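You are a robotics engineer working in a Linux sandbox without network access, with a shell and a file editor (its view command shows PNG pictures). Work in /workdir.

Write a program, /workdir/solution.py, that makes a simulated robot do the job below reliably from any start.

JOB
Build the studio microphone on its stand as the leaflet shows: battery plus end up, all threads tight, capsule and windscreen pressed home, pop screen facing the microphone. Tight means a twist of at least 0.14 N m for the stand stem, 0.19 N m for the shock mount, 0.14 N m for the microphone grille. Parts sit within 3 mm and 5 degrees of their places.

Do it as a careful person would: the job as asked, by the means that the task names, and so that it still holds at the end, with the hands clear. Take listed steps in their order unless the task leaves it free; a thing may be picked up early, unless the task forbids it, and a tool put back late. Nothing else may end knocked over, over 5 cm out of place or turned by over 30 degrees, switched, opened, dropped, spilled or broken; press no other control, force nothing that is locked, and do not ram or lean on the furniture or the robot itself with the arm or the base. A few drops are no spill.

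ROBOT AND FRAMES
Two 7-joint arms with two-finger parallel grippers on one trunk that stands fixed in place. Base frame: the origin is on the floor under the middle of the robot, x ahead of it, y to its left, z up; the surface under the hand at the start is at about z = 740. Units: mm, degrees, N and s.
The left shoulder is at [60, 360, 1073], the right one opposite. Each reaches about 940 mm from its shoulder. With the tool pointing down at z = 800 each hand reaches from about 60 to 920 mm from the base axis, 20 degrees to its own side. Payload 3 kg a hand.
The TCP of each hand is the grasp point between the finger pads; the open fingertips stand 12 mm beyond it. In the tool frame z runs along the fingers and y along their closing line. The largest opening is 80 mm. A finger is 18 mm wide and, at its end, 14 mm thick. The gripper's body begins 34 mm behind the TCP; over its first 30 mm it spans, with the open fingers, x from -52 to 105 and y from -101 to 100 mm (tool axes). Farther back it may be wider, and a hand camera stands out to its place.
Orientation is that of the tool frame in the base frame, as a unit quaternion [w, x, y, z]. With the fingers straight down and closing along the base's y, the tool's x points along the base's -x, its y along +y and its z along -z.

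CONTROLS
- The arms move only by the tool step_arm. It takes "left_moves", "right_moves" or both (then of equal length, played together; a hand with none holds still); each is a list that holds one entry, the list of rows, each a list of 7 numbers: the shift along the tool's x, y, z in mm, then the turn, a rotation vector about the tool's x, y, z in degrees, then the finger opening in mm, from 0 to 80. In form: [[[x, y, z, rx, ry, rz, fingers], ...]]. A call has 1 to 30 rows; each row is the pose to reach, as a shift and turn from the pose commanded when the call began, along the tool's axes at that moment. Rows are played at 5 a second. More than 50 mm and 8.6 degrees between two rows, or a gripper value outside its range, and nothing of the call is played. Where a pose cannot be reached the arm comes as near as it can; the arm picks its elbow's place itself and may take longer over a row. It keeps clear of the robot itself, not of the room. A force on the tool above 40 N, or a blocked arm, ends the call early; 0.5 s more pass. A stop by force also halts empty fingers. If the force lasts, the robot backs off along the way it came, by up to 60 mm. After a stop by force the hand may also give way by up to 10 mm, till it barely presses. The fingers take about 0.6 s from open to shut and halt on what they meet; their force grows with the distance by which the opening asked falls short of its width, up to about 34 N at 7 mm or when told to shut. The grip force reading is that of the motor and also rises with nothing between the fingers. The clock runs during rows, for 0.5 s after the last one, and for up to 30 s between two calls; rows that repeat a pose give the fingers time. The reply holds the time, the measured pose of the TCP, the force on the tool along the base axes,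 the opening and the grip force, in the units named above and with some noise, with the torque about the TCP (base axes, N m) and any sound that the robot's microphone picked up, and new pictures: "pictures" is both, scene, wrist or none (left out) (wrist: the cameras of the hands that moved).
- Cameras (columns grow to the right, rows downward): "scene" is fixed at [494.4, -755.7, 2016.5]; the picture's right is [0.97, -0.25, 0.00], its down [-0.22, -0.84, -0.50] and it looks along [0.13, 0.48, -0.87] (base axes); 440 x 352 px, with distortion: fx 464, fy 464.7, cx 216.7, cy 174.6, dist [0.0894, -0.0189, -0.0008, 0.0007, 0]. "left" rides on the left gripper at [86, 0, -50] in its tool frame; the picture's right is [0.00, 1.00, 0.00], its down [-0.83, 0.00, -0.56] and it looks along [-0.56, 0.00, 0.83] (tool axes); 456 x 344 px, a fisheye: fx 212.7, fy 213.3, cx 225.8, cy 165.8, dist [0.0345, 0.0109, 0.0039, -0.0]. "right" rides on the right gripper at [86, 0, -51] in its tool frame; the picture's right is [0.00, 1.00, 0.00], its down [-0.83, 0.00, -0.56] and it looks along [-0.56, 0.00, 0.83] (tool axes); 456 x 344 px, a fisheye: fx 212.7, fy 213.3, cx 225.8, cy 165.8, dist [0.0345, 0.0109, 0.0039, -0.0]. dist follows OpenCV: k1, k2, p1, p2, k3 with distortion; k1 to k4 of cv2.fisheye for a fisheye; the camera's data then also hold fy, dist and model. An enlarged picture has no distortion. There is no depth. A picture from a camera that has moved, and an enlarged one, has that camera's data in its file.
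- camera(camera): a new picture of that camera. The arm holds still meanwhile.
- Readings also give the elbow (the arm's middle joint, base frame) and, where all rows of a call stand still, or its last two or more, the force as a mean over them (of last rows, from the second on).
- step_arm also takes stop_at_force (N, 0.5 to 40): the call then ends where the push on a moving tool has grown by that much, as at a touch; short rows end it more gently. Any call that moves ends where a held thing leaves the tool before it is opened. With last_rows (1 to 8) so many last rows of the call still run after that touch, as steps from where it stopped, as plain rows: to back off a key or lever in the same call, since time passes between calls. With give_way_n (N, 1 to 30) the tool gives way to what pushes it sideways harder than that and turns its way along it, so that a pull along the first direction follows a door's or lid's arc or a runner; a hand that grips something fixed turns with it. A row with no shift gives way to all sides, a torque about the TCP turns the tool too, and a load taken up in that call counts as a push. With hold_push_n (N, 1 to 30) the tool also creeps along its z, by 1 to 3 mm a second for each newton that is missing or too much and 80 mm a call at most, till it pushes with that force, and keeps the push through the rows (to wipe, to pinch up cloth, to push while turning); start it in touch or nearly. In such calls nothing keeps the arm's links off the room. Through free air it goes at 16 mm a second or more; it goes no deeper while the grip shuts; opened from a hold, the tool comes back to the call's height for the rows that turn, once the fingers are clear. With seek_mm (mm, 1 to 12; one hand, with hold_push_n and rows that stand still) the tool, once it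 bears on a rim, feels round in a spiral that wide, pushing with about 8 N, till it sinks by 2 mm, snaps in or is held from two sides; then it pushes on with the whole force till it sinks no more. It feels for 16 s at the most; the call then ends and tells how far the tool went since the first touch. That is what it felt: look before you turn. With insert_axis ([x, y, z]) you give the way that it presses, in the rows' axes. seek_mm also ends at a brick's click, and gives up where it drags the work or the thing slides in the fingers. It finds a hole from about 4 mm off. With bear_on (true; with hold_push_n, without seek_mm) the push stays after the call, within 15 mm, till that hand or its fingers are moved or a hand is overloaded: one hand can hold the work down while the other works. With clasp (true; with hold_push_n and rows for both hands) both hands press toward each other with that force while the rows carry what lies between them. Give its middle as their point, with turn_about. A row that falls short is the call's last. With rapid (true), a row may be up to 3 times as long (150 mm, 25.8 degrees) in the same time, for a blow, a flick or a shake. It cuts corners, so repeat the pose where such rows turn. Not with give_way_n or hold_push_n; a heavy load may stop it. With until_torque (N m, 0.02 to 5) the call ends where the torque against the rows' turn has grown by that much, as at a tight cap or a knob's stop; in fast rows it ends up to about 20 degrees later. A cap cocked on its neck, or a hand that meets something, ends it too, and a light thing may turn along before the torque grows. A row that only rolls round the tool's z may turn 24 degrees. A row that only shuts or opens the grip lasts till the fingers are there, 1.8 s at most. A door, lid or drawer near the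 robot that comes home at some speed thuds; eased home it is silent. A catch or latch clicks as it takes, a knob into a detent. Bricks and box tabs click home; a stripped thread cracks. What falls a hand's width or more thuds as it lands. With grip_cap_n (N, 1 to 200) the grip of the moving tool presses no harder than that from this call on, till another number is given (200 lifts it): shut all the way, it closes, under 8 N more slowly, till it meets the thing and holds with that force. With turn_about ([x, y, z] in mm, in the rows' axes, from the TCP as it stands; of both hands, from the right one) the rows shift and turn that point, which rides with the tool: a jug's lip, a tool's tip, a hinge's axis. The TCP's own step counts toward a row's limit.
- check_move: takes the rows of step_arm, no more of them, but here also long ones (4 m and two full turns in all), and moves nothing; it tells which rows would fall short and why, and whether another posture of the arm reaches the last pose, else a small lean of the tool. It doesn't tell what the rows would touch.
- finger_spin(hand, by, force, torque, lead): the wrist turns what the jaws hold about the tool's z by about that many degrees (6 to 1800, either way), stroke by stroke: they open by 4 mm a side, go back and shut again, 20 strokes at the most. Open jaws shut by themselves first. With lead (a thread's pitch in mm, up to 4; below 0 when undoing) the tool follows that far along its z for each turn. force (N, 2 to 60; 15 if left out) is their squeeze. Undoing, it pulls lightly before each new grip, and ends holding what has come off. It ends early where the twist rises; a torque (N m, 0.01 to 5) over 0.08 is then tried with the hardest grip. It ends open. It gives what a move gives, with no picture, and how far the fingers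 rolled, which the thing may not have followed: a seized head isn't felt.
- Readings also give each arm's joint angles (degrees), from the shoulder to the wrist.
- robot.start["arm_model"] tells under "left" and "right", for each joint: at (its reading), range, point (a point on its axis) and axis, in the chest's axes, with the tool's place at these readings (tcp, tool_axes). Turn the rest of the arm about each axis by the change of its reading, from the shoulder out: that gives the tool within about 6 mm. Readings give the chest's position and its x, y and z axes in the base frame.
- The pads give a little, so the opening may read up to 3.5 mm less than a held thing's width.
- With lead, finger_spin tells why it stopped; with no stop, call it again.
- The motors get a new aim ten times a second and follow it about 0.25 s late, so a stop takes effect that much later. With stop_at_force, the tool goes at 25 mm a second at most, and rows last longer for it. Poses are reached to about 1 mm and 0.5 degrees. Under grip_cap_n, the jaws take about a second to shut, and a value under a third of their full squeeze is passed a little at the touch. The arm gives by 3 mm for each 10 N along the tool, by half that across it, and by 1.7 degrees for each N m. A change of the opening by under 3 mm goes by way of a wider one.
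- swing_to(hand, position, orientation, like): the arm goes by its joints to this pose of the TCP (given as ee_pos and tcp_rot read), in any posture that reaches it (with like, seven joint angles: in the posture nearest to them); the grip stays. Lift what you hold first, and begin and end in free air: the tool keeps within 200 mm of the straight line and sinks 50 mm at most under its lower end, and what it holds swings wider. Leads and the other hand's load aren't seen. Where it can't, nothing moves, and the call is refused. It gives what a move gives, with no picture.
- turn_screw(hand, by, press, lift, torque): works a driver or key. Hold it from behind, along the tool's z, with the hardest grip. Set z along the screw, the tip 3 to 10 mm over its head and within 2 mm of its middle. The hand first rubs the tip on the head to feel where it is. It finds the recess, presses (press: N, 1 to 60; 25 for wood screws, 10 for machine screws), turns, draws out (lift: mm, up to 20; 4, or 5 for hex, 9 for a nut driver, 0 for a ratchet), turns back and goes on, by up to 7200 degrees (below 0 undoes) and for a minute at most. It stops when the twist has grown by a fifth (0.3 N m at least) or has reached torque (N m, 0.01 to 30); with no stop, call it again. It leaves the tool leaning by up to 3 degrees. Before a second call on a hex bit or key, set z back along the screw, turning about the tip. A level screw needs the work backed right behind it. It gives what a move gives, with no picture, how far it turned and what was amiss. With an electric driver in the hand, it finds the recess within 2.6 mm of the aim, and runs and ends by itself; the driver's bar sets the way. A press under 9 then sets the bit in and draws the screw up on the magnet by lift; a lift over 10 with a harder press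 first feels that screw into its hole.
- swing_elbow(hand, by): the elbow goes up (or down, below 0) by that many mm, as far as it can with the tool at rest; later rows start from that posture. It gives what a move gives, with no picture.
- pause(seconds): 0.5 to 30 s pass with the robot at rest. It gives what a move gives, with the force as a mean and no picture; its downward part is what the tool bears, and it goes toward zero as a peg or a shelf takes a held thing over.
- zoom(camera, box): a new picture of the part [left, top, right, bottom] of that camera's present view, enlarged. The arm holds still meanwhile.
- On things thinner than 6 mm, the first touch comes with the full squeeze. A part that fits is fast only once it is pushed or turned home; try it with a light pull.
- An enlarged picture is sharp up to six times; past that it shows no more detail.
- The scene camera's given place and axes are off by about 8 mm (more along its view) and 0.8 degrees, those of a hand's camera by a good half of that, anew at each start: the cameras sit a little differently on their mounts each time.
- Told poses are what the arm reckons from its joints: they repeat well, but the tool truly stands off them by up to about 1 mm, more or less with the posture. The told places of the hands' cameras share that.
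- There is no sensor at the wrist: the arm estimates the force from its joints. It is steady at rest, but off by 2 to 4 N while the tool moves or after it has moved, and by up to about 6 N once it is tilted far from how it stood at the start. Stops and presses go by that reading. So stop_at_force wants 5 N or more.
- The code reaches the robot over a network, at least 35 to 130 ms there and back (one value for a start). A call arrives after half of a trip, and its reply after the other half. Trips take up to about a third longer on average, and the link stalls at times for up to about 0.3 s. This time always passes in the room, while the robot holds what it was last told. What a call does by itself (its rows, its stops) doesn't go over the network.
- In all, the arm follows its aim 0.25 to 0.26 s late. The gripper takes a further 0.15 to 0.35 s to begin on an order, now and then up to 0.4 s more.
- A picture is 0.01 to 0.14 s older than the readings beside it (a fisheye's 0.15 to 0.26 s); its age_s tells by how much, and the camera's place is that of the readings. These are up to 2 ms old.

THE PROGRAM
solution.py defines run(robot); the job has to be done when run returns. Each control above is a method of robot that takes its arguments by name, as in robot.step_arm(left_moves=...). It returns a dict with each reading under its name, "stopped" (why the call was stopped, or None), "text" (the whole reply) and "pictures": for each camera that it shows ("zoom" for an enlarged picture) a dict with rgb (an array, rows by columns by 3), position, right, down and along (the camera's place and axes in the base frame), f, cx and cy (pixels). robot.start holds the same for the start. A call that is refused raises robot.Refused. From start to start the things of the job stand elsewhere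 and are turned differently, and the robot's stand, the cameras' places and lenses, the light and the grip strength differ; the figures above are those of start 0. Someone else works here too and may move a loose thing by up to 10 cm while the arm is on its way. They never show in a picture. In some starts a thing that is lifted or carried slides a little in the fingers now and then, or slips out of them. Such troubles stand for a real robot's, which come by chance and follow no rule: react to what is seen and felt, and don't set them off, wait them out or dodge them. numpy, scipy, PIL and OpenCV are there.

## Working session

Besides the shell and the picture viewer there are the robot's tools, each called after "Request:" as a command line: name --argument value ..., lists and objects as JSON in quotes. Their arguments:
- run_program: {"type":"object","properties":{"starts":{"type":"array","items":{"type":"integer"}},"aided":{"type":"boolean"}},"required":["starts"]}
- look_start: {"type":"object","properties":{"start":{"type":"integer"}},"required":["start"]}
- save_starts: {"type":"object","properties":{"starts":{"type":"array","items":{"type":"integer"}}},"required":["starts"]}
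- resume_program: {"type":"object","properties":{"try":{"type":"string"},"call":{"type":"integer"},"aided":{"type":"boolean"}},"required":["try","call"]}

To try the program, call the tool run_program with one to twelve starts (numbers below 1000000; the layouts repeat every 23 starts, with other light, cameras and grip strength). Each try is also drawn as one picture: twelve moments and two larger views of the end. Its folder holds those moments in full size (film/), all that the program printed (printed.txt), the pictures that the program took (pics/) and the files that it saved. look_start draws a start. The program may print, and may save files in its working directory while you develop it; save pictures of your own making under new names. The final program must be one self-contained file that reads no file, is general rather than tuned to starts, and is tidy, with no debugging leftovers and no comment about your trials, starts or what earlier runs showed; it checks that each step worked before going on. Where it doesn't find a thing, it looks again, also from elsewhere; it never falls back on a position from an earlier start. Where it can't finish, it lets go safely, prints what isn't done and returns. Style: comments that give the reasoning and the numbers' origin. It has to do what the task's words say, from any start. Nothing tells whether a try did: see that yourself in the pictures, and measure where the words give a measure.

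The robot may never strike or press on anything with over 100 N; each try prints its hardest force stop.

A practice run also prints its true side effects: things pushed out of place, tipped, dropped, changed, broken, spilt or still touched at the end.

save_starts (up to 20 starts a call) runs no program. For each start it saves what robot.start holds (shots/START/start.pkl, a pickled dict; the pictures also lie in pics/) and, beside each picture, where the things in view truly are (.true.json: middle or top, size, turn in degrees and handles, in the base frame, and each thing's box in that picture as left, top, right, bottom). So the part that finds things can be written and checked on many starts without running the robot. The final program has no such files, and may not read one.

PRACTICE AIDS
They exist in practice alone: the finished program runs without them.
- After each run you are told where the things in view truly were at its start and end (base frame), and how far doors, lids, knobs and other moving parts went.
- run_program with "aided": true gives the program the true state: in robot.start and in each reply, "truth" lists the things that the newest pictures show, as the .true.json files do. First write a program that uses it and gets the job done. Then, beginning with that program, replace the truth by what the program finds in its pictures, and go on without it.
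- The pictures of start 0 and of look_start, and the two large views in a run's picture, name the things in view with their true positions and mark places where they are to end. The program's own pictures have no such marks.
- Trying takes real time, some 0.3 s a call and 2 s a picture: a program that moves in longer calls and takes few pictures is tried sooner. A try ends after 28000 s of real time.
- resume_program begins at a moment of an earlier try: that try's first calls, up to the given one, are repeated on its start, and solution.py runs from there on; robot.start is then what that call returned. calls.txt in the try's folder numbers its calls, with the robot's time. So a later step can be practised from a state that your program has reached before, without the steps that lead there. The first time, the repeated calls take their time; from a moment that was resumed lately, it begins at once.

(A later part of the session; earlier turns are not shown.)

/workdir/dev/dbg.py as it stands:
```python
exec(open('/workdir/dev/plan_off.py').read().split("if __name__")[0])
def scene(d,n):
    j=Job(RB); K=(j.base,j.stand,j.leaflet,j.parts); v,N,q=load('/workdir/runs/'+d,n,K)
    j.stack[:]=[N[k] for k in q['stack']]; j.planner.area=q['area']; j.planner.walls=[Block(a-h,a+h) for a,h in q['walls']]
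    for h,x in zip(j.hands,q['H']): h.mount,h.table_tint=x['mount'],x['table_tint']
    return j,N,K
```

```bash
cd /workdir && cat src/e_job.py
```

```text
# ---------------------------------------------------------------- the job

# The support at which a thing counts as found beyond doubt, as found, or as being where it is
# expected. Bare table gives under 0.3, clutter up to 0.5, and a shiny part in the hand's shadow
# not much over 0.45.
SURE, SEEN, THERE = 0.6, 0.45, 0.35
MARGIN = 0.15           # on a thread's twist, whose readings scatter by 0.08 N m
TRIES = 6               # for each step


class Job:
    def __init__(self, robot):
        self.robot = robot
        self.hands = left, right = Hand(robot, "left"), Hand(robot, "right")
        left.other, right.other = right, left
        self.base, self.stand, self.leaflet, self.parts = make_kit()
        self.things = [self.base, self.stand, self.leaflet, *self.parts]
        self.planner = Planner(self.hands, self.things, self.parts)
        self.stack = [self.base]        # what is put together
        self.under_way = self.grasp = None      # the part last taken to the stand; the last hold
        self.surveys, self.in_doubt, self.doubted = 0, True, set()

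    # ---- getting about

    def nearest_hand(self, point):
        return min(self.hands, key=lambda hand: length(point - hand.shoulder))

    def travel(self, hand, goal, within=3):
        hand.go(*self.planner.route(hand, goal), goal, within=within)

    def park(self, hand):
        """Takes the hand to its own side, where the other arm can't meet it."""
        home = np.array([400, 540 * hand.outward, 1080, 0, 0])
        if length(hand.pose - home) > 7:
            self.travel(hand, home)
            hand.straighten()

    def approach(self, hand, goal):
        """Goes to a pose among the things, after a look from above that none has been moved."""
        path = self.planner.route(hand, goal)
        if path[-1, 2] > goal[2] + 30:
            hand.go(*path, within=20)
            path, view = [], hand.zoom(goal[:3] - 30 * UP, 200)
            skipped = (self.leaflet, *self.stack[1:], *self.doubted, hand.held)
            for thing in self.things:
                if thing not in skipped and thing.pos is not None:
                    self.check_unmoved(view, thing)
        hand.go(*path, goal)

    def check_unmoved(self, view, thing):
        if len(view.visible_edges([thing], self.things)[0]) > 0.6 * len(thing.edges(view.eye)[0]):
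            was = thing.pos, thing.axes
            support = confirm([view], thing, self.things)
            thing.put(*was)
            if support < 0.3:
                self.doubted.add(thing)
                raise Setback(f"the {thing.name} is not where it was")

    def withdraw(self):
        """Gets both hands out from among the things, with nothing left in them."""
        for hand in sorted(self.hands, key=lambda hand: (bool(hand.held), hand.pose[4])):
            if hand.held:
                self.put_aside(hand)
            elif hand.pos[2] < 1040 and self.surveys:
                hand.fingers(hand.width + 12)
                hand.move(backed(hand.pose, 60), step=15)
            self.park(hand)

    # ---- finding things

    def survey(self):
        """Finds everything on the table. Each survey looks from other places than the last."""
        x, aside = ((560, 0), (620, -70), (530, 60))[self.surveys % 3]
        views, far_views = [], []
        for hand in self.hands:
            for y in hand.outward * (np.array([540, 360, 180, 0]) + aside):
                hand.go(np.array([x, y, 1100, 0, 0]), within=5)
                views.append(hand.zoom(np.array([x + 140, y, TABLE]), 250))
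                if self.leaflet.pos is None and abs(y) < 430:
                    far_views.append(hand.zoom(np.array([1000, y, TABLE + 90]), 350))
            table = grid(np.arange(600, 900, 10), y + np.arange(-150, 150, 10), [TABLE])
            hand.table_tint = np.median(sample(views[-1].tints, views[-1].pixels(table)), 0)[:3]
            self.park(hand)
        self.surveys += 1
        self.find_base(views)
        if far_views:
            self.find_leaflet(far_views)
        loose = [thing for thing in (self.stand, *self.parts) if thing not in self.stack]
        for thing in loose:
            if thing is self.under_way or (thing.pos is not None
                                           and confirm(views, thing, self.things) < SEEN):
                thing.lose()
        # The post and the pop screen come first, since they hide much of what is behind them.
        lost = sorted((thing for thing in loose if thing.pos is None),
                      key=lambda thing: thing not in (self.stand, *self.parts[-2:]))
        unsure = []
        for thing in lost:
            if not self.on_holder(views, thing):
                self.find(views, thing)
                if thing in self.parts and (thing.pos is None or self.surveys > 1):
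                    unsure.append(thing)
        if self.planner.area is None:
            self.planner.fence_in()
        # From up here the ways in which a part may have fallen look much alike.
        for part, spots in [(part, self.likely_spots(views, part)) for part in unsure]:
            support = self.inspect(part, spots)
            if support < SURE and part.last_seen is not None:
                # It is not plainly near where it was, so the whole table is searched.
                part.last_seen = None
                self.inspect(part, self.likely_spots(views, part), support)
        for thing in lost:
            thing.last_seen = None
        self.planner.fence_in()

    def find_base(self, views):
        if self.base.pos is None or confirm(views, self.base, self.things) < SEEN:
            for thing in self.stack:
                thing.pos = None
            self.find(views, self.base)
        if self.base.pos is None:
            raise Setback("the base is not to be seen")
        for hand in self.hands:
            if not hand.mount.any():
                self.calibrate(hand)
        self.restack()

    def restack(self):
        self.base.pos[2] = TABLE
        for part in self.stack[1:]:
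            part.put(*part.place(part.seat))

    def calibrate(self, hand):
        """Finds how the camera sits on the hand, from pictures of the base taken all round."""
        way, views = (self.base.pos - hand.shoulder) * [1, 1, 0], []
        for short, turn, tilt in ((130, 0, 25), (60, 0, 0), (60, -80, 0), (60, -160, 0)):
            x, y, _ = hand.shoulder + unit(way) * min(length(way) - short, 780)
            yaw = bearing(way) + turn * hand.outward
            hand.go(np.array([x, y, TABLE + 195, yaw, tilt]), within=5)
            views.append(hand.zoom(self.base.point(15), 100))
            register(views[-1], [self.base], [], 7)
        support, = settle(views, [Slack([self.base], (5, 5, 0), (0, 0, 1))], [], [0.3] * 4, hand,
                          (1.5, 1.2, 0.7, 0.4, 0.3))
        if support < SEEN:
            hand.mount = np.zeros(6)
            raise Setback("the base is not where it was")
        self.park(hand)

    def find_leaflet(self, views):
        """It stands somewhere behind the kit, and matters only as an obstacle."""
        leaflet, fits = self.leaflet, []
        for y in self.base.pos[1] + np.arange(-300, 301, 100):
            leaflet.put([self.base.pos[0] + 210, y, TABLE], rot([0, LEAFLET_LEAN, 0]))
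            for doubt in (40, 10):
                sweep(views, Slack([leaflet], (doubt, doubt, 0), (0, 0, doubt / 6)), [])
            support, = settle(views, [Slack([leaflet], (3, 3, 0), (0, 0, 1))], [], reaches=(8, 5))
            fits.append((support, leaflet.pos, leaflet.axes))
        leaflet.put(*max(fits, key=lambda fit: fit[0])[1:])

    def spots(self, thing, near=None, within=220):
        """Where a thing may rest: on the table, the parts stand or the base. One that got lost
        is first looked for near where it was: it is moved by 100 mm at most, or rolls a little."""
        spacing = max(4, thing.size / 12)
        spots = grid(np.arange(510, 1000, spacing), np.arange(-640, 640, spacing), [TABLE])
        near = thing.last_seen if near is None else near
        if near is not None:
            spots = spots[length((spots - near)[:, :2]) < within]
        for plate, top in ((self.stand, 9), (self.base, 16)):
            if plate is not thing and plate.pos is not None:
                spots[plate.distance(spots + 5 * UP) < 0, 2] += top
        return spots

    def on_holder(self, views, thing):
        """Whether the post or the pop screen is where the parts stand holds it."""
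        holder = dict(zip(self.parts[-2:], (HOLDER, PEG))).get(thing)
        if holder is None or self.stand.pos is None:
            return False
        thing.put(self.stand.pos + self.stand.axes @ holder, self.stand.axes)
        return confirm(views, thing, self.things, 1.0, 1.0) > 0.4

    def find(self, views, thing):
        """Looks for a thing that stands upright."""
        support, *pose = search(views, thing, self.things, self.spots(thing), 0)
        if support > SEEN:
            thing.put(*pose)

    def likely_spots(self, views, part):
        """Where a part seems to be, resting in any way, the likeliest spot first."""
        known, spots = (part.pos, part.axes), []
        # A long one may lie with an end on the base or the parts stand.
        leans = dict.fromkeys((0, *part.leans, *((75, 105) if part.size > 55 else ())))
        fits = [search(views, part, self.things, self.spots(part), lean, 0.2 if lean else 0.05)
                for lean in leans]
        fits = sorted((fit for fit in fits if fit[0] > 0.25), key=lambda fit: -fit[0])
        for _, *pose in fits:
            part.put(*pose)
            if all(length(part.middle - spot) > 40 for spot in spots):
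                spots.append(part.middle)
        if part.last_seen is not None:
            spots.append(np.array([*part.last_seen[:2], TABLE]))
        # Till it has been inspected, the arms keep clear of where it most likely is.
        part.pos, part.axes = fits[0][1:] if fits and known[0] is None else known
        return spots

    def inspect(self, part, spots, support=0.0):
        """Looks at spots from nearby till it is sure how the part rests. `support` is that of
        an earlier inspection. Leaves the part at the best fit, and returns its support."""
        best = (support, part.pos, part.axes) if support else (0.0, None, np.eye(3))
        for spot in spots:
            if best[0] < SURE:
                best = max([best, *self.close_fits(part, spot)], key=lambda fit: fit[0])
            _, part.pos, part.axes = best
        part.fallen = part.pos is None or part.lean > 5
        return best[0]

    def close_fits(self, part, spot):
        """The ways in which the part may rest at about this spot, as (support, pos, axes)."""
        hand, views, fits = self.nearest_hand(spot), [], []
        self.park(hand.other)
        hand.fingers(80)
        for pose in self.planner.viewpoints(hand, spot):
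            hand.go(*self.planner.route(hand, pose), within=20)
            views.append(hand.zoom(spot, part.size + 45))
        # Failing the usual ways, it may be propped up on something.
        for lean in dict.fromkeys((0, *part.leans, 75, 105, 60, 120, 15, 30, 45, 135, 150, 165)):
            if (lean in part.leans and part.fallen) or all(fit[0] < 0.7 for fit in fits):
                fits.append(search(views, part, self.things, self.spots(part, spot, 50), lean))
        return [fit for fit in fits if fit[0] > SEEN]

    # ---- carrying

    def pick(self, part, plan):
        hand, self.grasp = plan.hand, plan.grasp
        self.park(hand.other)
        hand.fingers(plan.grasp.opening)
        self.approach(hand, backed(plan.pick.pose, APPROACH))
        view = hand.zoom(part.middle, part.size + 12)
        if confirm([view], part, self.things, 2.5) < THERE:
            part.lose()
            raise Setback(f"the {part.name} is not where it was")
        axes = part.axes @ rot(plan.pick.turn * UP)
        pose = hand.pose_of(part.pos + axes @ plan.grasp.tcp, axes @ plan.grasp.axes)
        hand.slide_in(pose, APPROACH - 10)
        hand.close(plan.grasp.width, part.squeeze)
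        # The pads draw the part's axis to the middle between them, and square it up.
        axes, across = hand.axes @ plan.grasp.axes.T, hand.axes[:, 1]
        taken = part.point(plan.grasp.tcp[2]) + axes[:, :2] @ plan.grasp.tcp[:2]
        part.put(taken - (taken - hand.pos) @ across * across - axes @ plan.grasp.tcp, axes)
        hand.hold(part)
        hand.go(backed(pose, 0, LIFT), step=10, within=3)
        slide = self.slide(hand)
        if slide > 12:
            # It has fallen back, and only its very end is still between the pads.
            hand.troubles.append(pose)
            hand.move(pose, step=2, stop_at_force=7)
            self.let_go(hand)
            part.lose()
            raise Setback(f"the {part.name} has slid down in the fingers")
        if slide > 3:
            hand.go(backed(hand.pose, 0, slide), step=10, within=3)

    def slide(self, hand):
        """How far the held part has plainly slid down since the fingers shut on it."""
        part = hand.held
        views = [hand.zoom(hand.pos - 10 * UP, min(part.size, 40) + 25)]
        supports = []
        for doubt in (0.5, LIFT / 2.2):
            hand.read(hand.reply)
            slack = Slack([part], (0.5, 0.5, doubt))
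            sweep(views, slack, self.things)
            supports += [*settle(views, [slack], self.things)]
        hand.read(hand.reply)
        return -slack.change[2] if supports[1] > supports[0] + 0.08 else 0

    def let_go(self, hand):
        hand.held.last_seen, hand.held = hand.held.middle, None
        hand.fingers(self.grasp.opening)
        hand.go(backed(hand.pose, APPROACH), step=15, within=10)

    def set_down(self, hand, pose, rest):
        part = hand.held
        self.approach(hand, backed(pose, 0, LIFT))
        hand.move(backed(pose, 0, -3), step=1.5, stop_at_force=7)
        self.let_go(hand)
        part.put(*rest)
        part.fallen = part.lean > 5
        if part.fallen and not self.inspect(part, [part.middle]):
            raise Setback(f"the {part.name} has rolled away")

    def put_aside(self, hand):
        part = hand.held
        for rest in itertools.chain(*self.planner.rests(part, (0, 90)),
                                    *self.planner.rests(part, (105, 75, 180, 120, 60))):
            stances = self.planner.stances(hand, part, self.grasp, *rest)
            pose = self.planner.safest(hand, part, self.grasp, stances).pose
            if pose is not None:
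                return self.set_down(hand, pose, rest)
        raise Setback(f"there is no room to put the {part.name} down")

    def make_handy(self, part, limit):
        """Moves the part to a better spot, if that is worth it. Returns whether it did."""
        detour = part.pos is not None and self.planner.detour(part, limit)
        if detour:
            plan, rest = detour
            self.pick(part, plan)
< truncated lines 305-310 >
        """A picture from each hand. The stack's place is then known as the first hand reckons,
        and the other view is shifted to agree."""
        views = [hand.zoom(focus, radius) for hand in hands]
        sweep(views[:1], Slack(self.stack, (2, 2, 0.4)), self.things)
        for view in views[1:]:
            register(view, self.stack, self.things)
        return views

    def align(self, hand, part, gap):
        """Measures the held part against its mate, and brings it `gap` over the mouth."""
        focus = (part.place(part.mouth)[0] + part.point(min(part.height, 40))) / 2
        views = self.look_at_stack((hand, hand.other), focus, max(45, part.radius + 25))
        frame = rot(hand.pose[3] * UP)
        # A part that slides in the fingers goes down, and may swing about the closing line.
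        # That is looked for only from high up, where the mate's edges can't be taken for its own.
        slid = Slack([part], (2, 0, 7), (0, 3, 0), frame, hand.pos)
        if part.level > part.mouth + HOVER / 2:
            sweep(views, slid, self.things)
        if np.abs(slid.change).max() < 2.5:
            # The pads have centred it along the closing line, but not across that line.
            slid.undo()
            sweep(views, Slack([part], (1.6, 0.55, 0.8), axes=frame), self.things)
        swing = 2 if slid.change.any() else 0.5
        held = Slack([part], (1, 0.5, 1), (0.4, swing, 0), frame, hand.pos)
        mate = Slack([part.mate], (0.7, 0.7, 0.5), (0, 0, 0.5 if part.mate.period else 0))
        supports = settle(views, [held, mate], self.things, [0, 1], reaches=(1.5, 1, 0.6, 0.4, 0.3))
        if supports.min() < THERE:
            hand.read(hand.reply)
            raise Setback(f"the {part.name} or its place is not where it should be")
        hand.hold(part)
        pose = hand.pose_of(hand.pos, rot((part.yaw - part.skew) * UP) @ hand.held_axes.T)
        pose[:3] = part.place(part.mouth + gap)[0] - attitude(*pose[3:]) @ hand.held_at
        hand.go(pose, step=6)

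    def fit(self, part, plan):
        """Carries the part to its mate, pushes it on and lets it go."""
        hand, release = plan.hand, part.stop + plan.place.lift
        self.pick(part, plan)
        self.approach(hand, backed(plan.place.pose, 0, part.mouth + HOVER - release))
        self.under_way = part
        self.travel(hand.other, self.planner.watch_pose(hand.other, part.place(part.mouth)[0]))
        for _ in range(4):
            self.align(hand, part, 4)
            self.align(hand, part, 1.5)
            # The arm gives by 3 mm for 10 N, so going 5 mm past the stop builds up the push.
            depth, hand.snapped = part.level - release + (0 if plan.place.lift else 5), False
            hand.move(backed(hand.pose, 0, -depth), step=2, rest=1, stop_at_force=12)
            if part.level < release + 3 and part.snaps and not hand.snapped:
                hand.move(backed(hand.pose, 0, -8), step=2, rest=1, stop_at_force=20)
            if part.level < release + 2.5:
                return self.let_go(hand)
            hand.go(backed(hand.pose, 0, part.mouth + HOVER - part.level), step=5, within=3)
        raise Setback(f"the {part.name} doesn't go on")

    def find_on_mate(self, hands, part):
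        """Measures how far down on its mate the part is; its pos is None if it isn't there."""
        part.put(*part.place(part.stop))
        views = self.look_at_stack(hands, part.middle, part.size + 25)
        # The battery ends 9 mm down its bore. From the side it shows only if it sticks out.
        sinks = part.name == "battery"
        lowest = part.mouth + 7 - part.height if sinks else part.seat
        fits = [(0.6 if sinks else SEEN, None, np.eye(3))]
        for height in np.arange(lowest, part.mouth + 3, 5):
            part.put(*part.place(height))
            slack = Slack([part], (0.4, 0.4, 1.2), (0, 0, 4 if part.period else 0))
            sweep(views, slack, self.things)
            support, = settle(views, [slack], self.things)
            fits.append((support, part.pos, part.axes))
        _, part.pos, part.axes = max(fits, key=lambda fit: fit[0])
        if sinks and part.pos is None and self.in_bore(part):
            part.put(*part.place(part.seat))

    def watch(self, part):
        """Looks from both sides whether the part is on its mate."""
        for hand in sorted(self.hands, key=lambda hand: abs(hand.pos[1] - self.base.pos[1])):
            self.travel(hand, self.planner.watch_pose(hand, part.place(part.mouth)[0]))
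        self.find_on_mate(self.hands, part)

    def in_bore(self, battery):
        """Looks straight down the body's bore for two signs of the battery's plus end: the
        outline of its nub, and a cap nearly as bright as the neck's rim. An empty bore has
        under 0.4 of either."""
        nub = Thing("nub", [Lathe([(0, 0), (2.4, 0), (2.4, 1.4), (0, 1.4)])])
        cap = battery.seat + battery.height - nub.height
        hand, ring = self.nearest_hand(battery.mate.pos), level(np.arange(0, 360, 10))
        self.park(hand.other)
        self.travel(hand, self.planner.peering_pose(hand, battery.place(cap)[0]))
        view, = self.look_at_stack([hand], battery.place(cap)[0], 35)
        nub.put(*battery.place(cap))
        slack = Slack([nub], (0.8, 0.8, 0))
        sweep([view], slack, [])
        outline, = settle([view], [slack], [])
        inside, rim = (sample(view.tints, view.pixels(battery.place(height)[0] + r * ring))[:, 0]
                       for height, r in ((cap, 5), (battery.mouth, 10)))
        return outline + np.exp(np.mean(inside - rim)) > 0.95

    def add(self, part):
        """One of the leaflet's steps."""
        if part is self.under_way or part.pos is None:
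            # An earlier try may have left it on the stand, or dropped it there.
            elsewhere = part.pos, part.axes
            self.watch(part)
            if part.pos is None:
                part.pos, part.axes = elsewhere
        for _ in range(3):
            if part.pos is None:
                raise Setback(f"the {part.name} is not to be seen")
            if part.is_on():
                return self.screw(part) if part.thread else None
            plan = self.plan_for(part)
            self.fit(part, plan)
            self.find_on_mate((plan.hand, plan.hand.other), part)
        raise Setback(f"the {part.name} doesn't stay in its place")

    def plan_for(self, part):
        """The plan that puts the part in its place. Where it rests awkwardly, it is first moved
        to a better spot or turned over, or else what is in the way is moved."""
        for moves in range(5):
            plan = self.planner.direct(part)
            if not (plan and moves) and self.make_handy(part, plan.cost - 70 if plan else np.inf):
                continue
            if plan:
                return plan
            other = self.planner.in_the_way(part)
            if not other or not self.make_handy(other, np.inf):
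                break
        # It may have been mistaken, so it is looked for anew on the whole table.
        part.pos = part.last_seen = None
        raise Setback(f"no hand can take the {part.name} where it is")

    # ---- threads

    def take_from_the_side(self, hand, pose, part, squeeze):
        was = part.pos
        self.park(hand.other)
        hand.fingers(part.grips[0].width + 20)
        self.travel(hand, backed(pose, 80))
        views = self.look_at_stack([hand], pose[:3] - 20 * UP, 60)
        if settle(views, [Slack(self.stack, (1, 1, 0.3))], self.things)[0] < THERE:
            raise Setback("the stand is not where it was")
        hand.slide_in(pose + [*(part.pos - was), 0, 0], 60)
        hand.close(part.grips[0].width, squeeze)

    @staticmethod
    def leave_to_the_side(hand):
        hand.fingers(hand.width + 20)
        hand.go(backed(hand.pose, 80), step=15)

    def square_up(self, cube):
        """The cube sits loose, and rattles round by a few degrees while the body is worked on."""
        self.watch(cube)
        if cube.pos is None:
            raise Setback("the name cube is not to be seen")
        if abs(cube.skew) > 3:
            hand, pose = self.planner.from_the_side(self.hands, cube, 18, (0, 90), (75, 80, 85))
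            self.take_from_the_side(hand, pose, cube, 15)
            turned = cube.pos + rot(-cube.skew * UP) @ (hand.pos - cube.pos)
            hand.move(np.array([*turned, hand.pose[3] - cube.skew, hand.pose[4]]), rest=2)
            self.leave_to_the_side(hand)
            self.watch(cube)
            if cube.pos is None or not cube.is_on():
                raise Setback("the name cube is not square")

    def screw(self, part):
        """Turns the part down its thread and tightens it."""
        hand, spins = self.nearest_hand(part.pos), part.mate.name == "body"
        if spins:
            # The body would turn in its cup. It is held between the name cube and the ring.
            turns = range(10, 150, 5)
            hold = self.planner.from_the_side([hand.other], part.mate, 79.5, turns, [90])
            self.take_from_the_side(*hold, part.mate, part.mate.squeeze)
        else:
            self.park(hand.other)
        first, last = self.planner.stroke(hand, part)
        yaw = max((first + last) / 2, min(first, last + 60))
        hand.fingers(part.grips[0].width + 12)
        self.travel(hand, np.array([*part.point(part.thread.height + 36), yaw, 0]), 8)
        self.find_on_mate([hand], part)
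        self.reach_round(hand, part, yaw)
        turned, twist, idle, firm = 0, 0, [], 1.6 * part.thread.squeeze
        while twist < part.thread.twist + MARGIN:
            # Each thread takes three turns; the rest allows for slipping pads.
            if turned > 6 * 360:
                raise Setback(f"the {part.name} doesn't tighten")
            # Where the twist rose and then stayed, the pads were slipping.
            firm *= 1.25 if twist > 0.2 else 1
            turned += self.run_down(hand, part, first, last, 3 * 360 - turned, idle)
            self.draw_off(hand, part, yaw)
            self.reach_round(hand, part, yaw)
            twist = self.tighten(hand, part, firm, np.mean(idle))
        self.draw_off(hand, part, yaw)
        if part.pos is None or abs(part.level - part.seat) > 2.5:
            raise Setback(f"the {part.name} is stiff, but not down on its seat")
        if spins:
            self.park(hand)
            self.leave_to_the_side(hand.other)

    @staticmethod
    def reach_round(hand, part, yaw):
        if part.pos is None or not part.is_on():
            raise Setback(f"the {part.name} is not on its thread")
        hand.slide_in(np.array([*part.point(part.thread.height), yaw, 0]), 30)

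    def draw_off(self, hand, part, yaw):
        """Lifts the open hand off the part and measures anew, since the loose base may have
        turned along, and pads that slip may have pushed it aside."""
        above = backed(hand.pose, APPROACH)
        hand.go(above, np.array([*above[:3], yaw, 0]), step=15, within=10)
        if part.mate.name != "body":
            self.find_base([hand.zoom(self.base.point(15), 100)])
        self.find_on_mate([hand], part)

    @staticmethod
    def run_down(hand, part, first, last, most, idle):
        """Turns in strokes between two yaws, by `most` degrees or till the twist rises, and
        returns how far. The twists read with open fingers are added to `idle`.

        The strokes are slow, since the arm stops a quarter of a second late. The rise may be
        the reading's noise, and the stop takes the hand back a little: `tighten` settles it."""
        width, turned = part.grips[0].width, 0
        while True:
            hand.roll_to(first, 24)
            idle.append(hand.twist)
            hand.close(width, part.thread.squeeze)
            stiff = hand.roll_to(last, 7, part.thread.pitch, until_torque=0.3)
            turned += max(first - hand.pose[3], 60)
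            hand.fingers(width + 12)
            idle.append(hand.twist)
            if stiff or turned > most:
                return turned

    @staticmethod
    def tighten(hand, part, squeeze, idle):
        """Turns on in small steps till the twist is well over what the job asks, or is plainly
        not rising. Returns its highest mean over three readings. The pads slip before the
        loose base turns along, at 0.7 N m."""
        hand.close(part.grips[0].width, squeeze)
        twists, highest = [0, 0], 0
        for count in range(30):
            hand.step([(0, 0, 0, 0, 0, 2 if twists[-1] < 0.2 else 1)])
            twists.append(hand.twist - idle)
            highest = max(highest, np.mean(twists[-3:]))
            # At first the thread is only stiff, which noise could pass off as its end.
            enough = part.thread.twist + MARGIN + (0.1 if count < 8 else 0)
            if highest > enough or (count > 8 and np.mean(twists[-5:]) < 0.12):
                break
        hand.fingers(part.grips[0].width + 12)
        return highest

    # ---- the whole

    def persist(self, step, *arguments):
        """Does a step. After a setback the hands draw back, look round and try again."""
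        for tries_left in reversed(range(TRIES)):
            try:
                if self.in_doubt:
                    self.withdraw()
                    self.survey()
                    self.in_doubt = False
                return step(*arguments)
            except (Setback, self.robot.Refused) as setback:
                print("setback:", setback)
                self.in_doubt = True
                if not tries_left:
                    raise

    def take_stock(self):
        """Returns the parts that are best moved before the stand grows and gets in the way,
        each with what that may cost."""
        missing = [part.name for part in self.parts if part.pos is None]
        if missing and self.surveys < 3:
            raise Setback("not found: " + ", ".join(missing))
        plans = {part: self.planner.direct(part) for part in self.parts if part.pos is not None}
        return {part: plan.cost - 70 if plan else np.inf
                for part, plan in plans.items() if not plan or plan.cost > 150}

    def build(self):
        awkward = self.persist(self.take_stock)
        for part in self.parts:
            awkward = {other: limit for other, limit in awkward.items()
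                       if other is not part and not self.persist(self.make_handy, other, limit)}
            self.persist(self.add, part)
            self.stack.append(part)
            self.restack()
            print("in place:", part.name)
        self.persist(self.square_up, self.parts[3])
        for hand in self.hands:
            self.persist(self.park, hand)


def run(robot):
    job = Job(robot)
    try:
        job.build()
    except (Setback, robot.Refused):
        with contextlib.suppress(Setback, robot.Refused):
            job.withdraw()
        print("not done:", ", ".join(part.name for part in job.parts if part not in job.stack))
```

```bash
cd /workdir && cat tmp/t15.py dev/raw.py dev/surv.py dev/endcheck.py; ls runs | tail -30; ls runs/043_start128
```

```text
exec(open('/workdir/dev/raw.py').read())
j,N,near,far,Z=first_survey('043_start137'); print(j.base.pos,[h.mount for h in j.hands])
_c=confirm
def confirm(views,thing,*a):
    was=thing.pos.copy(); s=_c(views,thing,*a); f=sys._getframe(1).f_locals
    print('%.2f'%f.get('score',0),was,'->',thing.pos,'%.2f'%s); return s
p=N['stem']; r=search(near,p,j.things,j.spots(p),0); print(r[:2]); ims=[]
for pos in (r[1],[585,199,740]):
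    p.put(pos,np.eye(3)); confirm(near,p,j.things)
    vs=sorted((v for v in near if v.shows(p.middle)),key=lambda v: length(v.pixels(p.middle)-v.centre))[:3]
    print([(v.n,'%.2f'%v.tint_match(thin(p.skin(),60),p.tint)) for v in vs])
    row=[crop(v,[p],j.things,np.array([580,199,760.]),50,300) for v in (vs*3)[:3]]
    v=rawview(j,Z[22],'right',36); confirm([v],p,j.things,2.5); row.append(crop(v,[p],j.things,np.array([580,199,760.]),50,300))
    ims.append(np.hstack(row))
cv2.imwrite('/workdir/tmp/m.jpg',np.vstack(ims))
"""views from a clean run's pics/ (no hooks); calibrates as the program does"""
exec(open('/workdir/dev/plan_off.py').read().split("if __name__")[0])
def rawview(j,f,side,width=80):
    q=json.load(open(f[:-4]+'.json')); h=j.hands[side=='right']
    pic={k:np.array(v) for k,v in q.items()}; pic['rgb']=np.ascontiguousarray(cv2.imread(f)[...,::-1])
    h.axes=np.array([pic[k] for k in('right','down','along')]).T@h.camera_axes.T; h.pos=pic['position']-h.axes@CAMERA_AT; h.width=width
    h.other.pos=np.array([400,540*h.other.outward,1080.]); h.other.axes=attitude(0,0)
    v=View(pic,h,[h.gripper(),h.other.gripper()]); v.n=f[-12:-9]; return v
def first_survey(d):
    j=Job(RB); Z=sorted(glob.glob('/workdir/runs/'+d+'/pics/*_zoom.png')); near,far=[],[]
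    for k,side in enumerate(('left','right')):
        vs=[rawview(j,f,side) for f in Z[7*k:7*k+7]]; near+=[vs[0],*vs[1::2]]; far+=vs[2::2]; h=j.hands[k]
        table=grid(np.arange(600,900,10),np.arange(-150,150,10),[TABLE]); h.table_tint=np.median(sample(near[-1].tints,near[-1].pixels(table)),0)[:3]
    j.find(near,j.base)
    for k,side in enumerate(('left','right')):
        vs=[rawview(j,f,side) for f in Z[14+4*k:18+4*k]]
        for v in vs: register(v,[j.base],[],7)
        settle(vs,[Slack([j.base],(5,5,0),(0,0,1))],[],[0.3]*4,j.hands[k],(1.5,1.2,0.7,0.4,0.3))
    j.base.pos[2]=TABLE
    return j,{t.name:t for t in j.things},near,far,Z
"""surv.py dir [k]: replays the k-th survey's searches offline"""
exec(open('/workdir/dev/dbg.py').read())
import re,resource
def rss(): return resource.getrusage(resource.RUSAGE_SELF).ru_maxrss//1024
def survey_views(d,k=0):
    L=open('/workdir/runs/'+d+'/log.txt').read().split('\n'); i=[i for i,l in enumerate(L) if l.startswith('>> survey')][k]
    ns=[int(l.split()[0]) for l in L[i:] if re.match(r'\d+ zoom',l)]
    e=[n for n,l in enumerate(L) if n>i and l.startswith('   # mounts')][0]
    after=[int(l.split()[0]) for l in L[e:] if re.match(r'\d+ zoom',l)]
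    j,N,K=scene(d,after[0] if k==0 else ns[0]); K2=make_kit(); near,far=[],[]
    for n in ns[:8 if k else 14]:
        v,_,q=load('/workdir/runs/'+d,n,K2); v.hand=j.hands[q['side']=='right']
        (near if length(v.pixels(np.array([v.eye[0]+226,v.eye[1],740]))-np.array(v.rgb.shape[1::-1])/2)<70 else far).append(v)
    truth=pickle.load(open('/workdir/runs/%s/v/%04d.pkl'%(d,ns[7 if k else 13]),'rb'))['truth']
    return j,N,near,far,truth
if __name__=='__main__':
  for d in sys.argv[1:]:
    j,N,near,far,truth=survey_views(d); print(d,len(near),len(far),rss()); t0=time.time(); was={t:t.pos for t in j.things}
    for t in j.things: t.pos=None
    j.find(near,j.base); j.base.pos[2]=TABLE; j.find_leaflet(far); out=['leaf %.0f'%length(j.leaflet.pos-was[j.leaflet]),rss()]
    for t in [j.stand,*j.parts[-2:],*j.parts[:-2]]:
        if not j.on_holder(near,t): j.find(near,t)
        out.append('%s %s'%(t.name[-4:],'NONE' if t.pos is None else '%.1f'%length(t.pos-was[t]) if was[t] is not None else 'new'))
    print('  ',*out,rss(),'%.0fs'%(time.time()-t0),flush=True)
"""endcheck.py DIR... : last close-up of the cube, and the look down the bore -> tmp/m.jpg"""
import sys,glob,json,cv2,numpy as np
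cols=[]
for d in sys.argv[1:]:
    Z=sorted(glob.glob(d+'/pics/*_zoom.png')); bore=[]
    for f in Z:
        j=json.load(open(f[:-4]+'.json')); j=j.get('camera',j)
        p=np.array(j['position']); a=np.array(j['along'])
        if abs(p[2]-1061)<9 and j['f']>500 and abs(a[2]+.83)<.02: bore.append(f)
    ims=[]
    for f in (Z[-1],bore[0] if bore else Z[0]):
        im=cv2.imread(f)[::-1,::-1]; im=np.ascontiguousarray((255*(cv2.resize(im,(300,300),interpolation=cv2.INTER_AREA)/255.)**.7).astype(np.uint8))
        cv2.putText(im,d.split('start')[-1]+' '+f[-12:-9],(3,16),0,.55,(0,255,255),1); ims.append(im)
    cols.append(np.vstack(ims))
while len(cols)%4: cols.append(0*cols[0])
cv2.imwrite('/workdir/tmp/m.jpg',np.vstack([np.hstack(cols[i:i+4]) for i in range(0,len(cols),4)]))
040_start77
040_start79
040_start80
040_start82
040_start87
040_start90
041_start103
041_start106
041_start109
041_start112
041_start92
041_start93
041_start94
041_start99
042_start118
042_start119
042_start120
042_start121
042_start123
042_start124
042_start125
042_start127
043_start122
043_start128
043_start130
043_start131
043_start133
043_start134
043_start136
043_start137
calls.txt
film
film.png
pics
printed.txt
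solution.py
```

```bash
cd /workdir && python3 dev/endcheck.py runs/043_start{128,130,131,133,134,136,137} && time python3 tmp/t15.py 2>&1 | tail -20; python3 dev/endcheck.py runs/043_start{128,130,131,133,134,136,137}
```

```text
[741.54 -26.37 740.  ] [array([-1.66,  4.15,  5.2 ,  0.27, -0.09, -0.11]), array([ 1.72,  7.3 ,  4.33, -0.3 , -0.14,  0.03])]
0.80 [574. 176. 740.] -> [575.52 176.31 740.06] 0.47
0.78 [574. 180. 740.] -> [575.52 176.72 740.04] 0.47
0.59 [570.  32. 740.] -> [569.65  31.01 740.01] 0.41
0.47 [ 898. -168.  740.] -> [ 899.15 -171.42  740.03] 0.44
0.44 [ 934. -216.  740.] -> [ 933.36 -214.53  739.94] 0.21
0.43 [994. -68. 740.] -> [992.68 -68.92 740.  ] 0.54
0.43 [ 902. -168.  740.] -> [ 901.41 -171.37  739.98] 0.45
0.40 [998. -92. 740.] -> [998.34 -89.68 740.01] 0.39
(np.float64(0.4662856572102416), array([575.52, 176.31, 740.06]))
0.00 [575.52 176.31 740.06] -> [575.69 176.34 740.1 ] 0.48
[('011', '0.95'), ('014', '0.85'), ('008', '0.88')]
0.00 [575.69 176.34 740.1 ] -> [574.26 177.26 740.09] 0.38
0.00 [585. 199. 740.] -> [583.86 199.17 740.04] 0.84
[('011', '0.89'), ('008', '0.75'), ('014', '0.80')]
0.00 [583.86 199.17 740.04] -> [586.59 198.49 739.67] 0.95
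real	0m21.601s
user	0m22.099s
sys	0m1.422s
```

View /workdir/tmp/m.jpg

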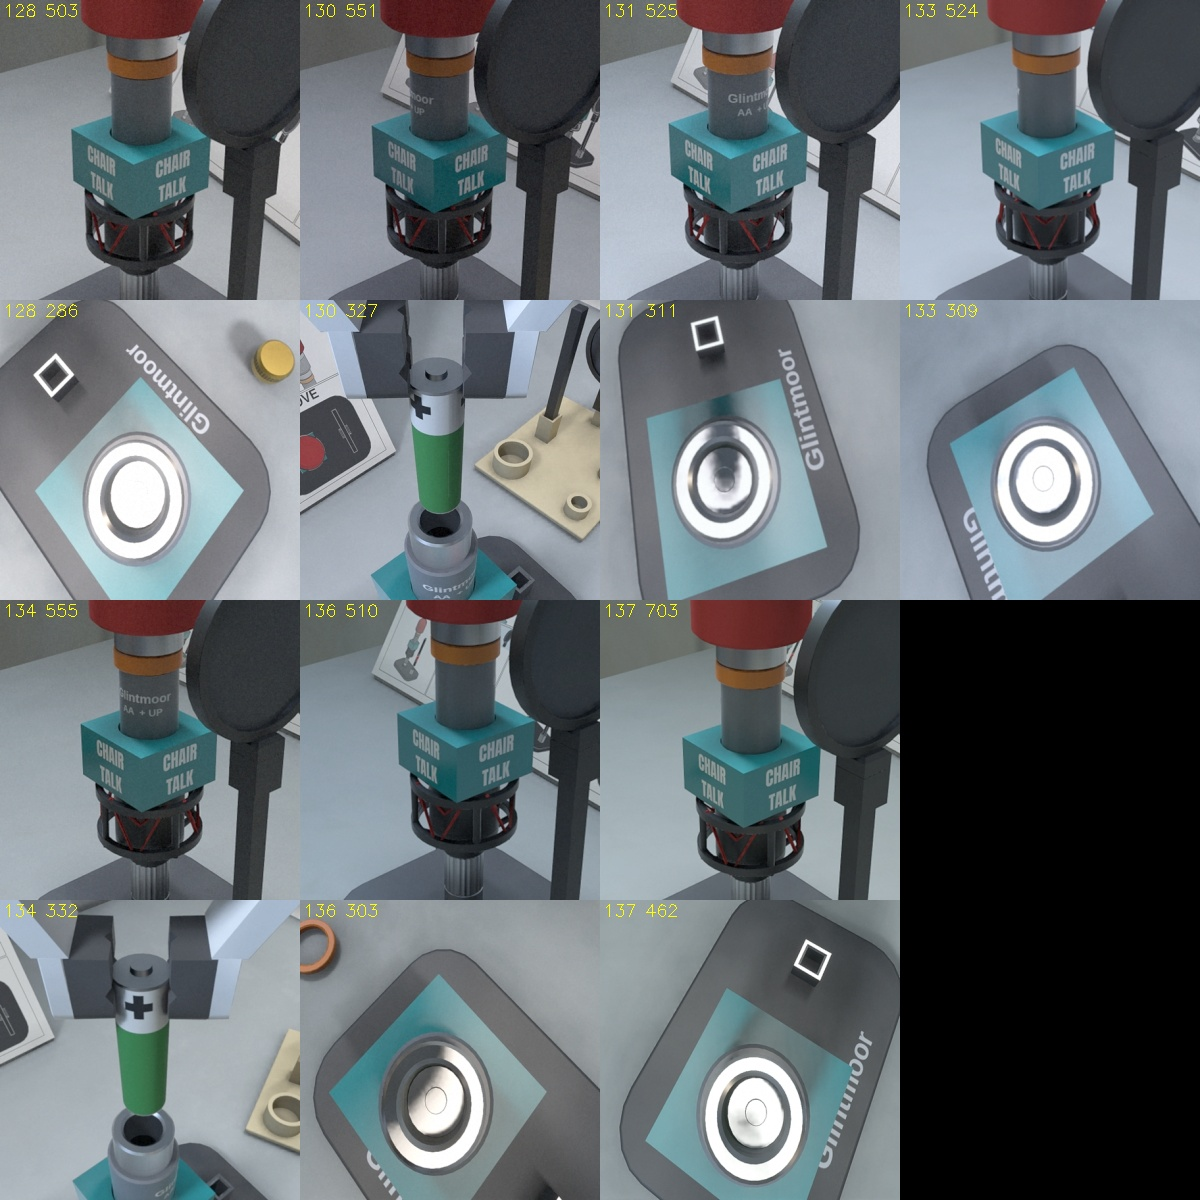

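```bash
cd /workdir && cat src/c_hand.py && cat dev/ed.py && sed -n 296,312p src/e_job.py
```

```text
# ---------------------------------------------------------------- the hands

CAMERA_AT = np.array([86.0, 0.0, -50.0])    # in the tool frame, from the task
CAMERA_PITCH = 56.0                         # it looks this far below level with the tool upright
# From the robot's arm model: the links, the way from the TCP back to the wrist's last bend,
# and that bend's offset from the tool's axis.
UPPER_ARM, FOREARM, TOOL_LENGTH, WRIST_OFFSET = 326.6, 392.8, 207.0, 88.0


def attitude(yaw, tilt):
    """Tool axes with the closing line level: the camera looks along the bearing `yaw`, and the
    fingers lean that way by `tilt` from straight down (below 0 they lean back at the camera)."""
    return rot(yaw * UP) @ rot([0, -tilt, 0]) * [-1, 1, -1]


def backed(pose, back, up=0.0):
    """The pose drawn back along the fingers, and raised."""
    return pose + [*(up * UP - back * attitude(*pose[3:])[:, 2]), 0, 0]


class Hand:
    """One arm. A pose is five numbers: the TCP's x, y, z, then yaw and tilt."""

    def __init__(self, robot, side):
        self.robot, self.side = robot, side
        self.outward = 1 if side == "left" else -1
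        self.shoulder = np.add(robot.start["chest position"],
                               robot.start["arm_model"][side]["point"][0])
        self.mount = np.zeros(6)        # correction of the camera's told place and axes
        self.table_tint = self.held = self.other = self.rest_joints = None
        self.troubles = []              # poses that it failed to get to
        self.snapped = False            # whether a part was heard to snap home
        self.read(robot.start)
        self.grip = min(self.width, 80.0)
        start = robot.start["pictures"][side]
        self.lens = start["f"], np.array([start["cx"], start["cy"]]), start["dist"][0]
        self.picture_size = np.array(start["rgb"].shape[1::-1])
        self.camera_axes = self.axes.T @ np.array([start[k] for k in ("right", "down", "along")]).T

    def pose_of(self, pos, axes):
        """The pose with these axes, or many at once. Its yaw is the one within the range of the
        last joint, which goes 209 degrees inward from the arm's own direction and 119 outward."""
        yaw, middle = bearing(axes[..., 1]) - 90, bearing(pos - self.shoulder) - 45 * self.outward
        tilt = np.degrees(np.arctan2(dot(axes[..., 2], level(yaw)), -axes[..., 2, 2]))
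        return np.array([*pos.T, middle + wrap(yaw - middle), tilt]).T

    def posture(self, poses):
        """The arm with its elbow up at each of these poses: how awkward that is (inf: out of
        reach), where its wrist and elbow are, and how far the wrist is bent."""
        tcp, yaw, tilt = poses[:, :3], poses[:, 3], np.radians(poses[:, 4:])
        x = -np.cos(tilt) * level(yaw) - np.sin(tilt) * UP
        z = np.sin(tilt) * level(yaw) - np.cos(tilt) * UP
        flange, elbow = tcp - TOOL_LENGTH * z, self.shoulder + 200 * UP
        for _ in range(3):
            offset = unit(elbow - flange - dot(elbow - flange, z)[:, None] * z)
            wrist = flange + WRIST_OFFSET * offset
            span, way = length(wrist - self.shoulder), unit(wrist - self.shoulder)
            along = np.minimum((span ** 2 + UPPER_ARM ** 2 - FOREARM ** 2) / (2 * span), UPPER_ARM)
            elbow = (self.shoulder + along[:, None] * way
                     + np.sqrt(UPPER_ARM ** 2 - along ** 2)[:, None] * unit(UP - way[:, 2:] * way))
        bend = np.degrees(np.arctan2(dot(elbow - wrist, offset), dot(wrist - elbow, z)))
        turn = (yaw - bearing(tcp - self.shoulder)) * self.outward
        roll = np.degrees(np.arctan2(dot(np.cross(x, offset), z), dot(x, offset))) * self.outward
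        roll = turn + wrap(roll - turn)
        cost = (np.abs(poses[:, 4]) / 2 + np.abs(roll) / 10
                + np.maximum(span - 705, 0) + np.maximum(30 - bend, 0))
        cost[(span > UPPER_ARM + FOREARM - 2) | (np.abs(roll + 45) > 152) | (bend < 0)] = np.inf
        return cost, wrist, elbow, bend

    def balls(self, pose):
        """Balls that cover the wrist and the forearm, each as x, y, z and radius."""
        _, (wrist,), (elbow,), (bend,) = self.posture(pose[None])
        z = attitude(*pose[3:])[:, 2]
        flange = pose[:3] - TOOL_LENGTH * z
        offset = unit(wrist - flange)
        side, balls = np.cross(offset, z), [(*(pose[:3] - back * z), 52) for back in (165, 245)]
        # The forearm bulges out beside the wrist, on the right with either arm. The robot
        # avoids a straight wrist by rolling it to either side.
        rolled = [(side, -offset), (-side, offset)] if bend < 25 else []
        for way, bulge in [(offset, side), *rolled]:
            wrist = flange + WRIST_OFFSET * way
            arm, beside = elbow - wrist, wrist + 80 * bulge
            balls += [(*wrist, 60), (*beside, 52), (*(beside + arm / 4), 38),
                      *((*(wrist + share * arm), 65) for share in (0.5, 0.75, 1))]
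        return np.array(balls)

    def read(self, reply):
        self.reply = reply
        self.pos = np.array(reply[self.side + "_ee_pos"], float)
        self.axes = Rotation.from_quat(np.roll(reply[self.side + "_tcp_rot"], -1)).as_matrix()
        self.pose = self.pose_of(self.pos, self.axes)
        self.width = reply[self.side + "_width"]
        self.joints = reply[self.side + "_joint angles"]
        self.twist = reply[self.side + "_torque"][2]
        if self.held:
            self.held.put(self.pos + self.axes @ self.held_at, self.axes @ self.held_axes)

    def hold(self, thing):
        """From now on the thing rides with the tool, as it stands now."""
        self.held = thing
        self.held_at = (thing.pos - self.pos) @ self.axes
        self.held_axes = self.axes.T @ thing.axes

    def call(self, control, **arguments):
        reply = getattr(self.robot, control)(**arguments)
        for hand in (self, self.other):
            hand.read(reply)
        self.snapped |= "snap" in reply["text"]
        if self.held and self.width < self.held_width - 4:
            lost, self.held = self.held, None
            lost.lose()
            lost.fallen = True
            raise Setback(f"the {lost.name} slipped out of the fingers")
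        return reply

    def step(self, rows, **options):
        """Plays rows of shifts and turns with the present grip. Returns why it was stopped."""
        rows = [[float(v) for v in (*row, self.grip)] for row in rows]
        return self.call("step_arm", **{self.side + "_moves": [rows]}, **options)["stopped"]

    def rows(self, poses):
        return [(*(pose[:3] - self.pos) @ self.axes, *rotvec(self.axes.T @ attitude(*pose[3:])))
                for pose in poses]

    def move(self, *poses, step=35.0, rest=0, **options):
        """Goes in straight lines through the poses, `step` mm a row, and rests some rows.
        Returns why it was stopped."""
        path = [self.pose]
        for pose in poses:
            way = pose - path[-1]
            count = max(length(way[:3]) / step, length(way[3:]) / 7.5)
            path += list(np.linspace(path[-1], pose, int(count) + 2)[1:])
        path = path[1:] + path[-1:] * rest
        for first in range(0, len(path), 30):
            stopped = self.step(self.rows(path[first:first + 30]), **options)
            if stopped:
                return stopped
        return None

    def go(self, *poses, within=1.5, **options):
        """A move through free air, which has to arrive."""
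        for path in (poses, poses[-1:]):
            stopped = self.move(*path, rest=1, **options)
            if stopped:
                self.troubles.append(poses[-1])
                raise Setback(f"the {self.side} hand was stopped: {stopped}")
            if length((self.pose - poses[-1]) * [1, 1, 1, 0.7, 0.7]) < within:
                return
        if length(self.pose - poses[-1]) > 2 * within:
            self.troubles.append(poses[-1])
            raise Setback(f"the {self.side} hand falls short of its goal")

    def slide_in(self, pose, way):
        """Brings the open fingers round something, going the last `way` along them, gently."""
        self.go(backed(pose, way), within=6)
        if self.move(pose, step=5, rest=1, stop_at_force=10):
            self.troubles.append(pose)
            raise Setback(f"the {self.side} hand met something")
        if length(self.pose - pose) > 1:
            self.go(pose)

    def roll_to(self, yaw, step, pitch=0.0, **options):
        """Turns the upright hand about its own axis, following a thread of this pitch.
        Returns why it was stopped."""
        angle = self.pose[3] - yaw
        angles = np.linspace(0, angle, int(abs(angle) / step) + 2)[1:]
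        return self.step([(0, 0, a * pitch / 360, 0, 0, a) for a in angles], **options)

    def straighten(self):
        """At the rest pose: takes the elbow back to where it first was there. It drifts aside
        in strongly tilted moves, and `posture` would no longer hold."""
        self.rest_joints = self.rest_joints or self.joints
        if np.abs(np.subtract(self.joints, self.rest_joints)).max() > 10:
            self.call("swing_to", hand=self.side, position=self.reply[self.side + "_ee_pos"],
                      orientation=self.reply[self.side + "_tcp_rot"], like=self.rest_joints)

    def fingers(self, opening, **options):
        self.grip = float(np.clip(opening, 0, 80))
        self.step([np.zeros(6)], **options)

    def close(self, width, squeeze):
        """Shuts the fingers on something this wide; the pads give by up to 3.5 mm."""
        self.fingers(0, grip_cap_n=squeeze)
        self.held_width = self.width
        if not width - 4.5 < self.width < width + 3:
            raise Setback(f"the fingers shut to {self.width} mm, not {width}")

    def gripper(self):
        thing = Thing("gripper", gripper_shapes(round(self.width)))
        thing.put(self.pos, self.axes)
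        return thing

    def zoom(self, point, radius):
        """An enlarged picture of what lies within `radius` of the point."""
        f, centre, k1 = self.lens
        q = ((point - self.pos) @ self.axes - CAMERA_AT) @ self.camera_axes
        angle = np.arctan2(length(q[:2]), q[2])
        middle = centre + f * angle * (1 + k1 * angle ** 2) * unit(q[:2])
        # Six times is all the detail that there is; past 130 pixels the corners stretch badly.
        half = np.clip(f * np.arctan(radius / length(q)), self.picture_size[0] / 12, 130)
        middle = np.clip(middle, half, self.picture_size - half)
        box = [float(v) for v in (*(middle - half), *(middle + half))]
        picture = self.robot.zoom(camera=self.side, box=box)["pictures"]["zoom"]
        return View(picture, self, [self.gripper(), self.other.gripper()])


def sub(f,a,b,n=1):
    s=open(f).read(); assert s.count(a)>=1,(f,a); assert n==0 or s.count(a)==n,(f,a,s.count(a)); open(f,'w').write(s.replace(a,b))
def between(f,a,b,new):
    s=open(f).read(); i=s.index(a); j=s.index(b,i); open(f,'w').write(s[:i]+new+s[j:])
A,B,C,D,J=['/workdir/src/%s.py'%x for x in 'a_core b_vision c_hand d_plan e_job'.split()]; F='/workdir/dev/full.py'
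                return self.set_down(hand, pose, rest)
        raise Setback(f"there is no room to put the {part.name} down")

    def make_handy(self, part, limit):
        """Moves the part to a better spot, if that is worth it. Returns whether it did."""
        detour = part.pos is not None and self.planner.detour(part, limit)
        if detour:
            plan, rest = detour
            self.pick(part, plan)
            self.set_down(plan.hand, plan.place.pose, rest)
        return bool(detour)

    # ---- fitting

    def look_at_stack(self, hands, focus, radius):
        """A picture from each hand. The stack's place is then known as the first hand reckons,
        and the other view is shifted to agree."""
```

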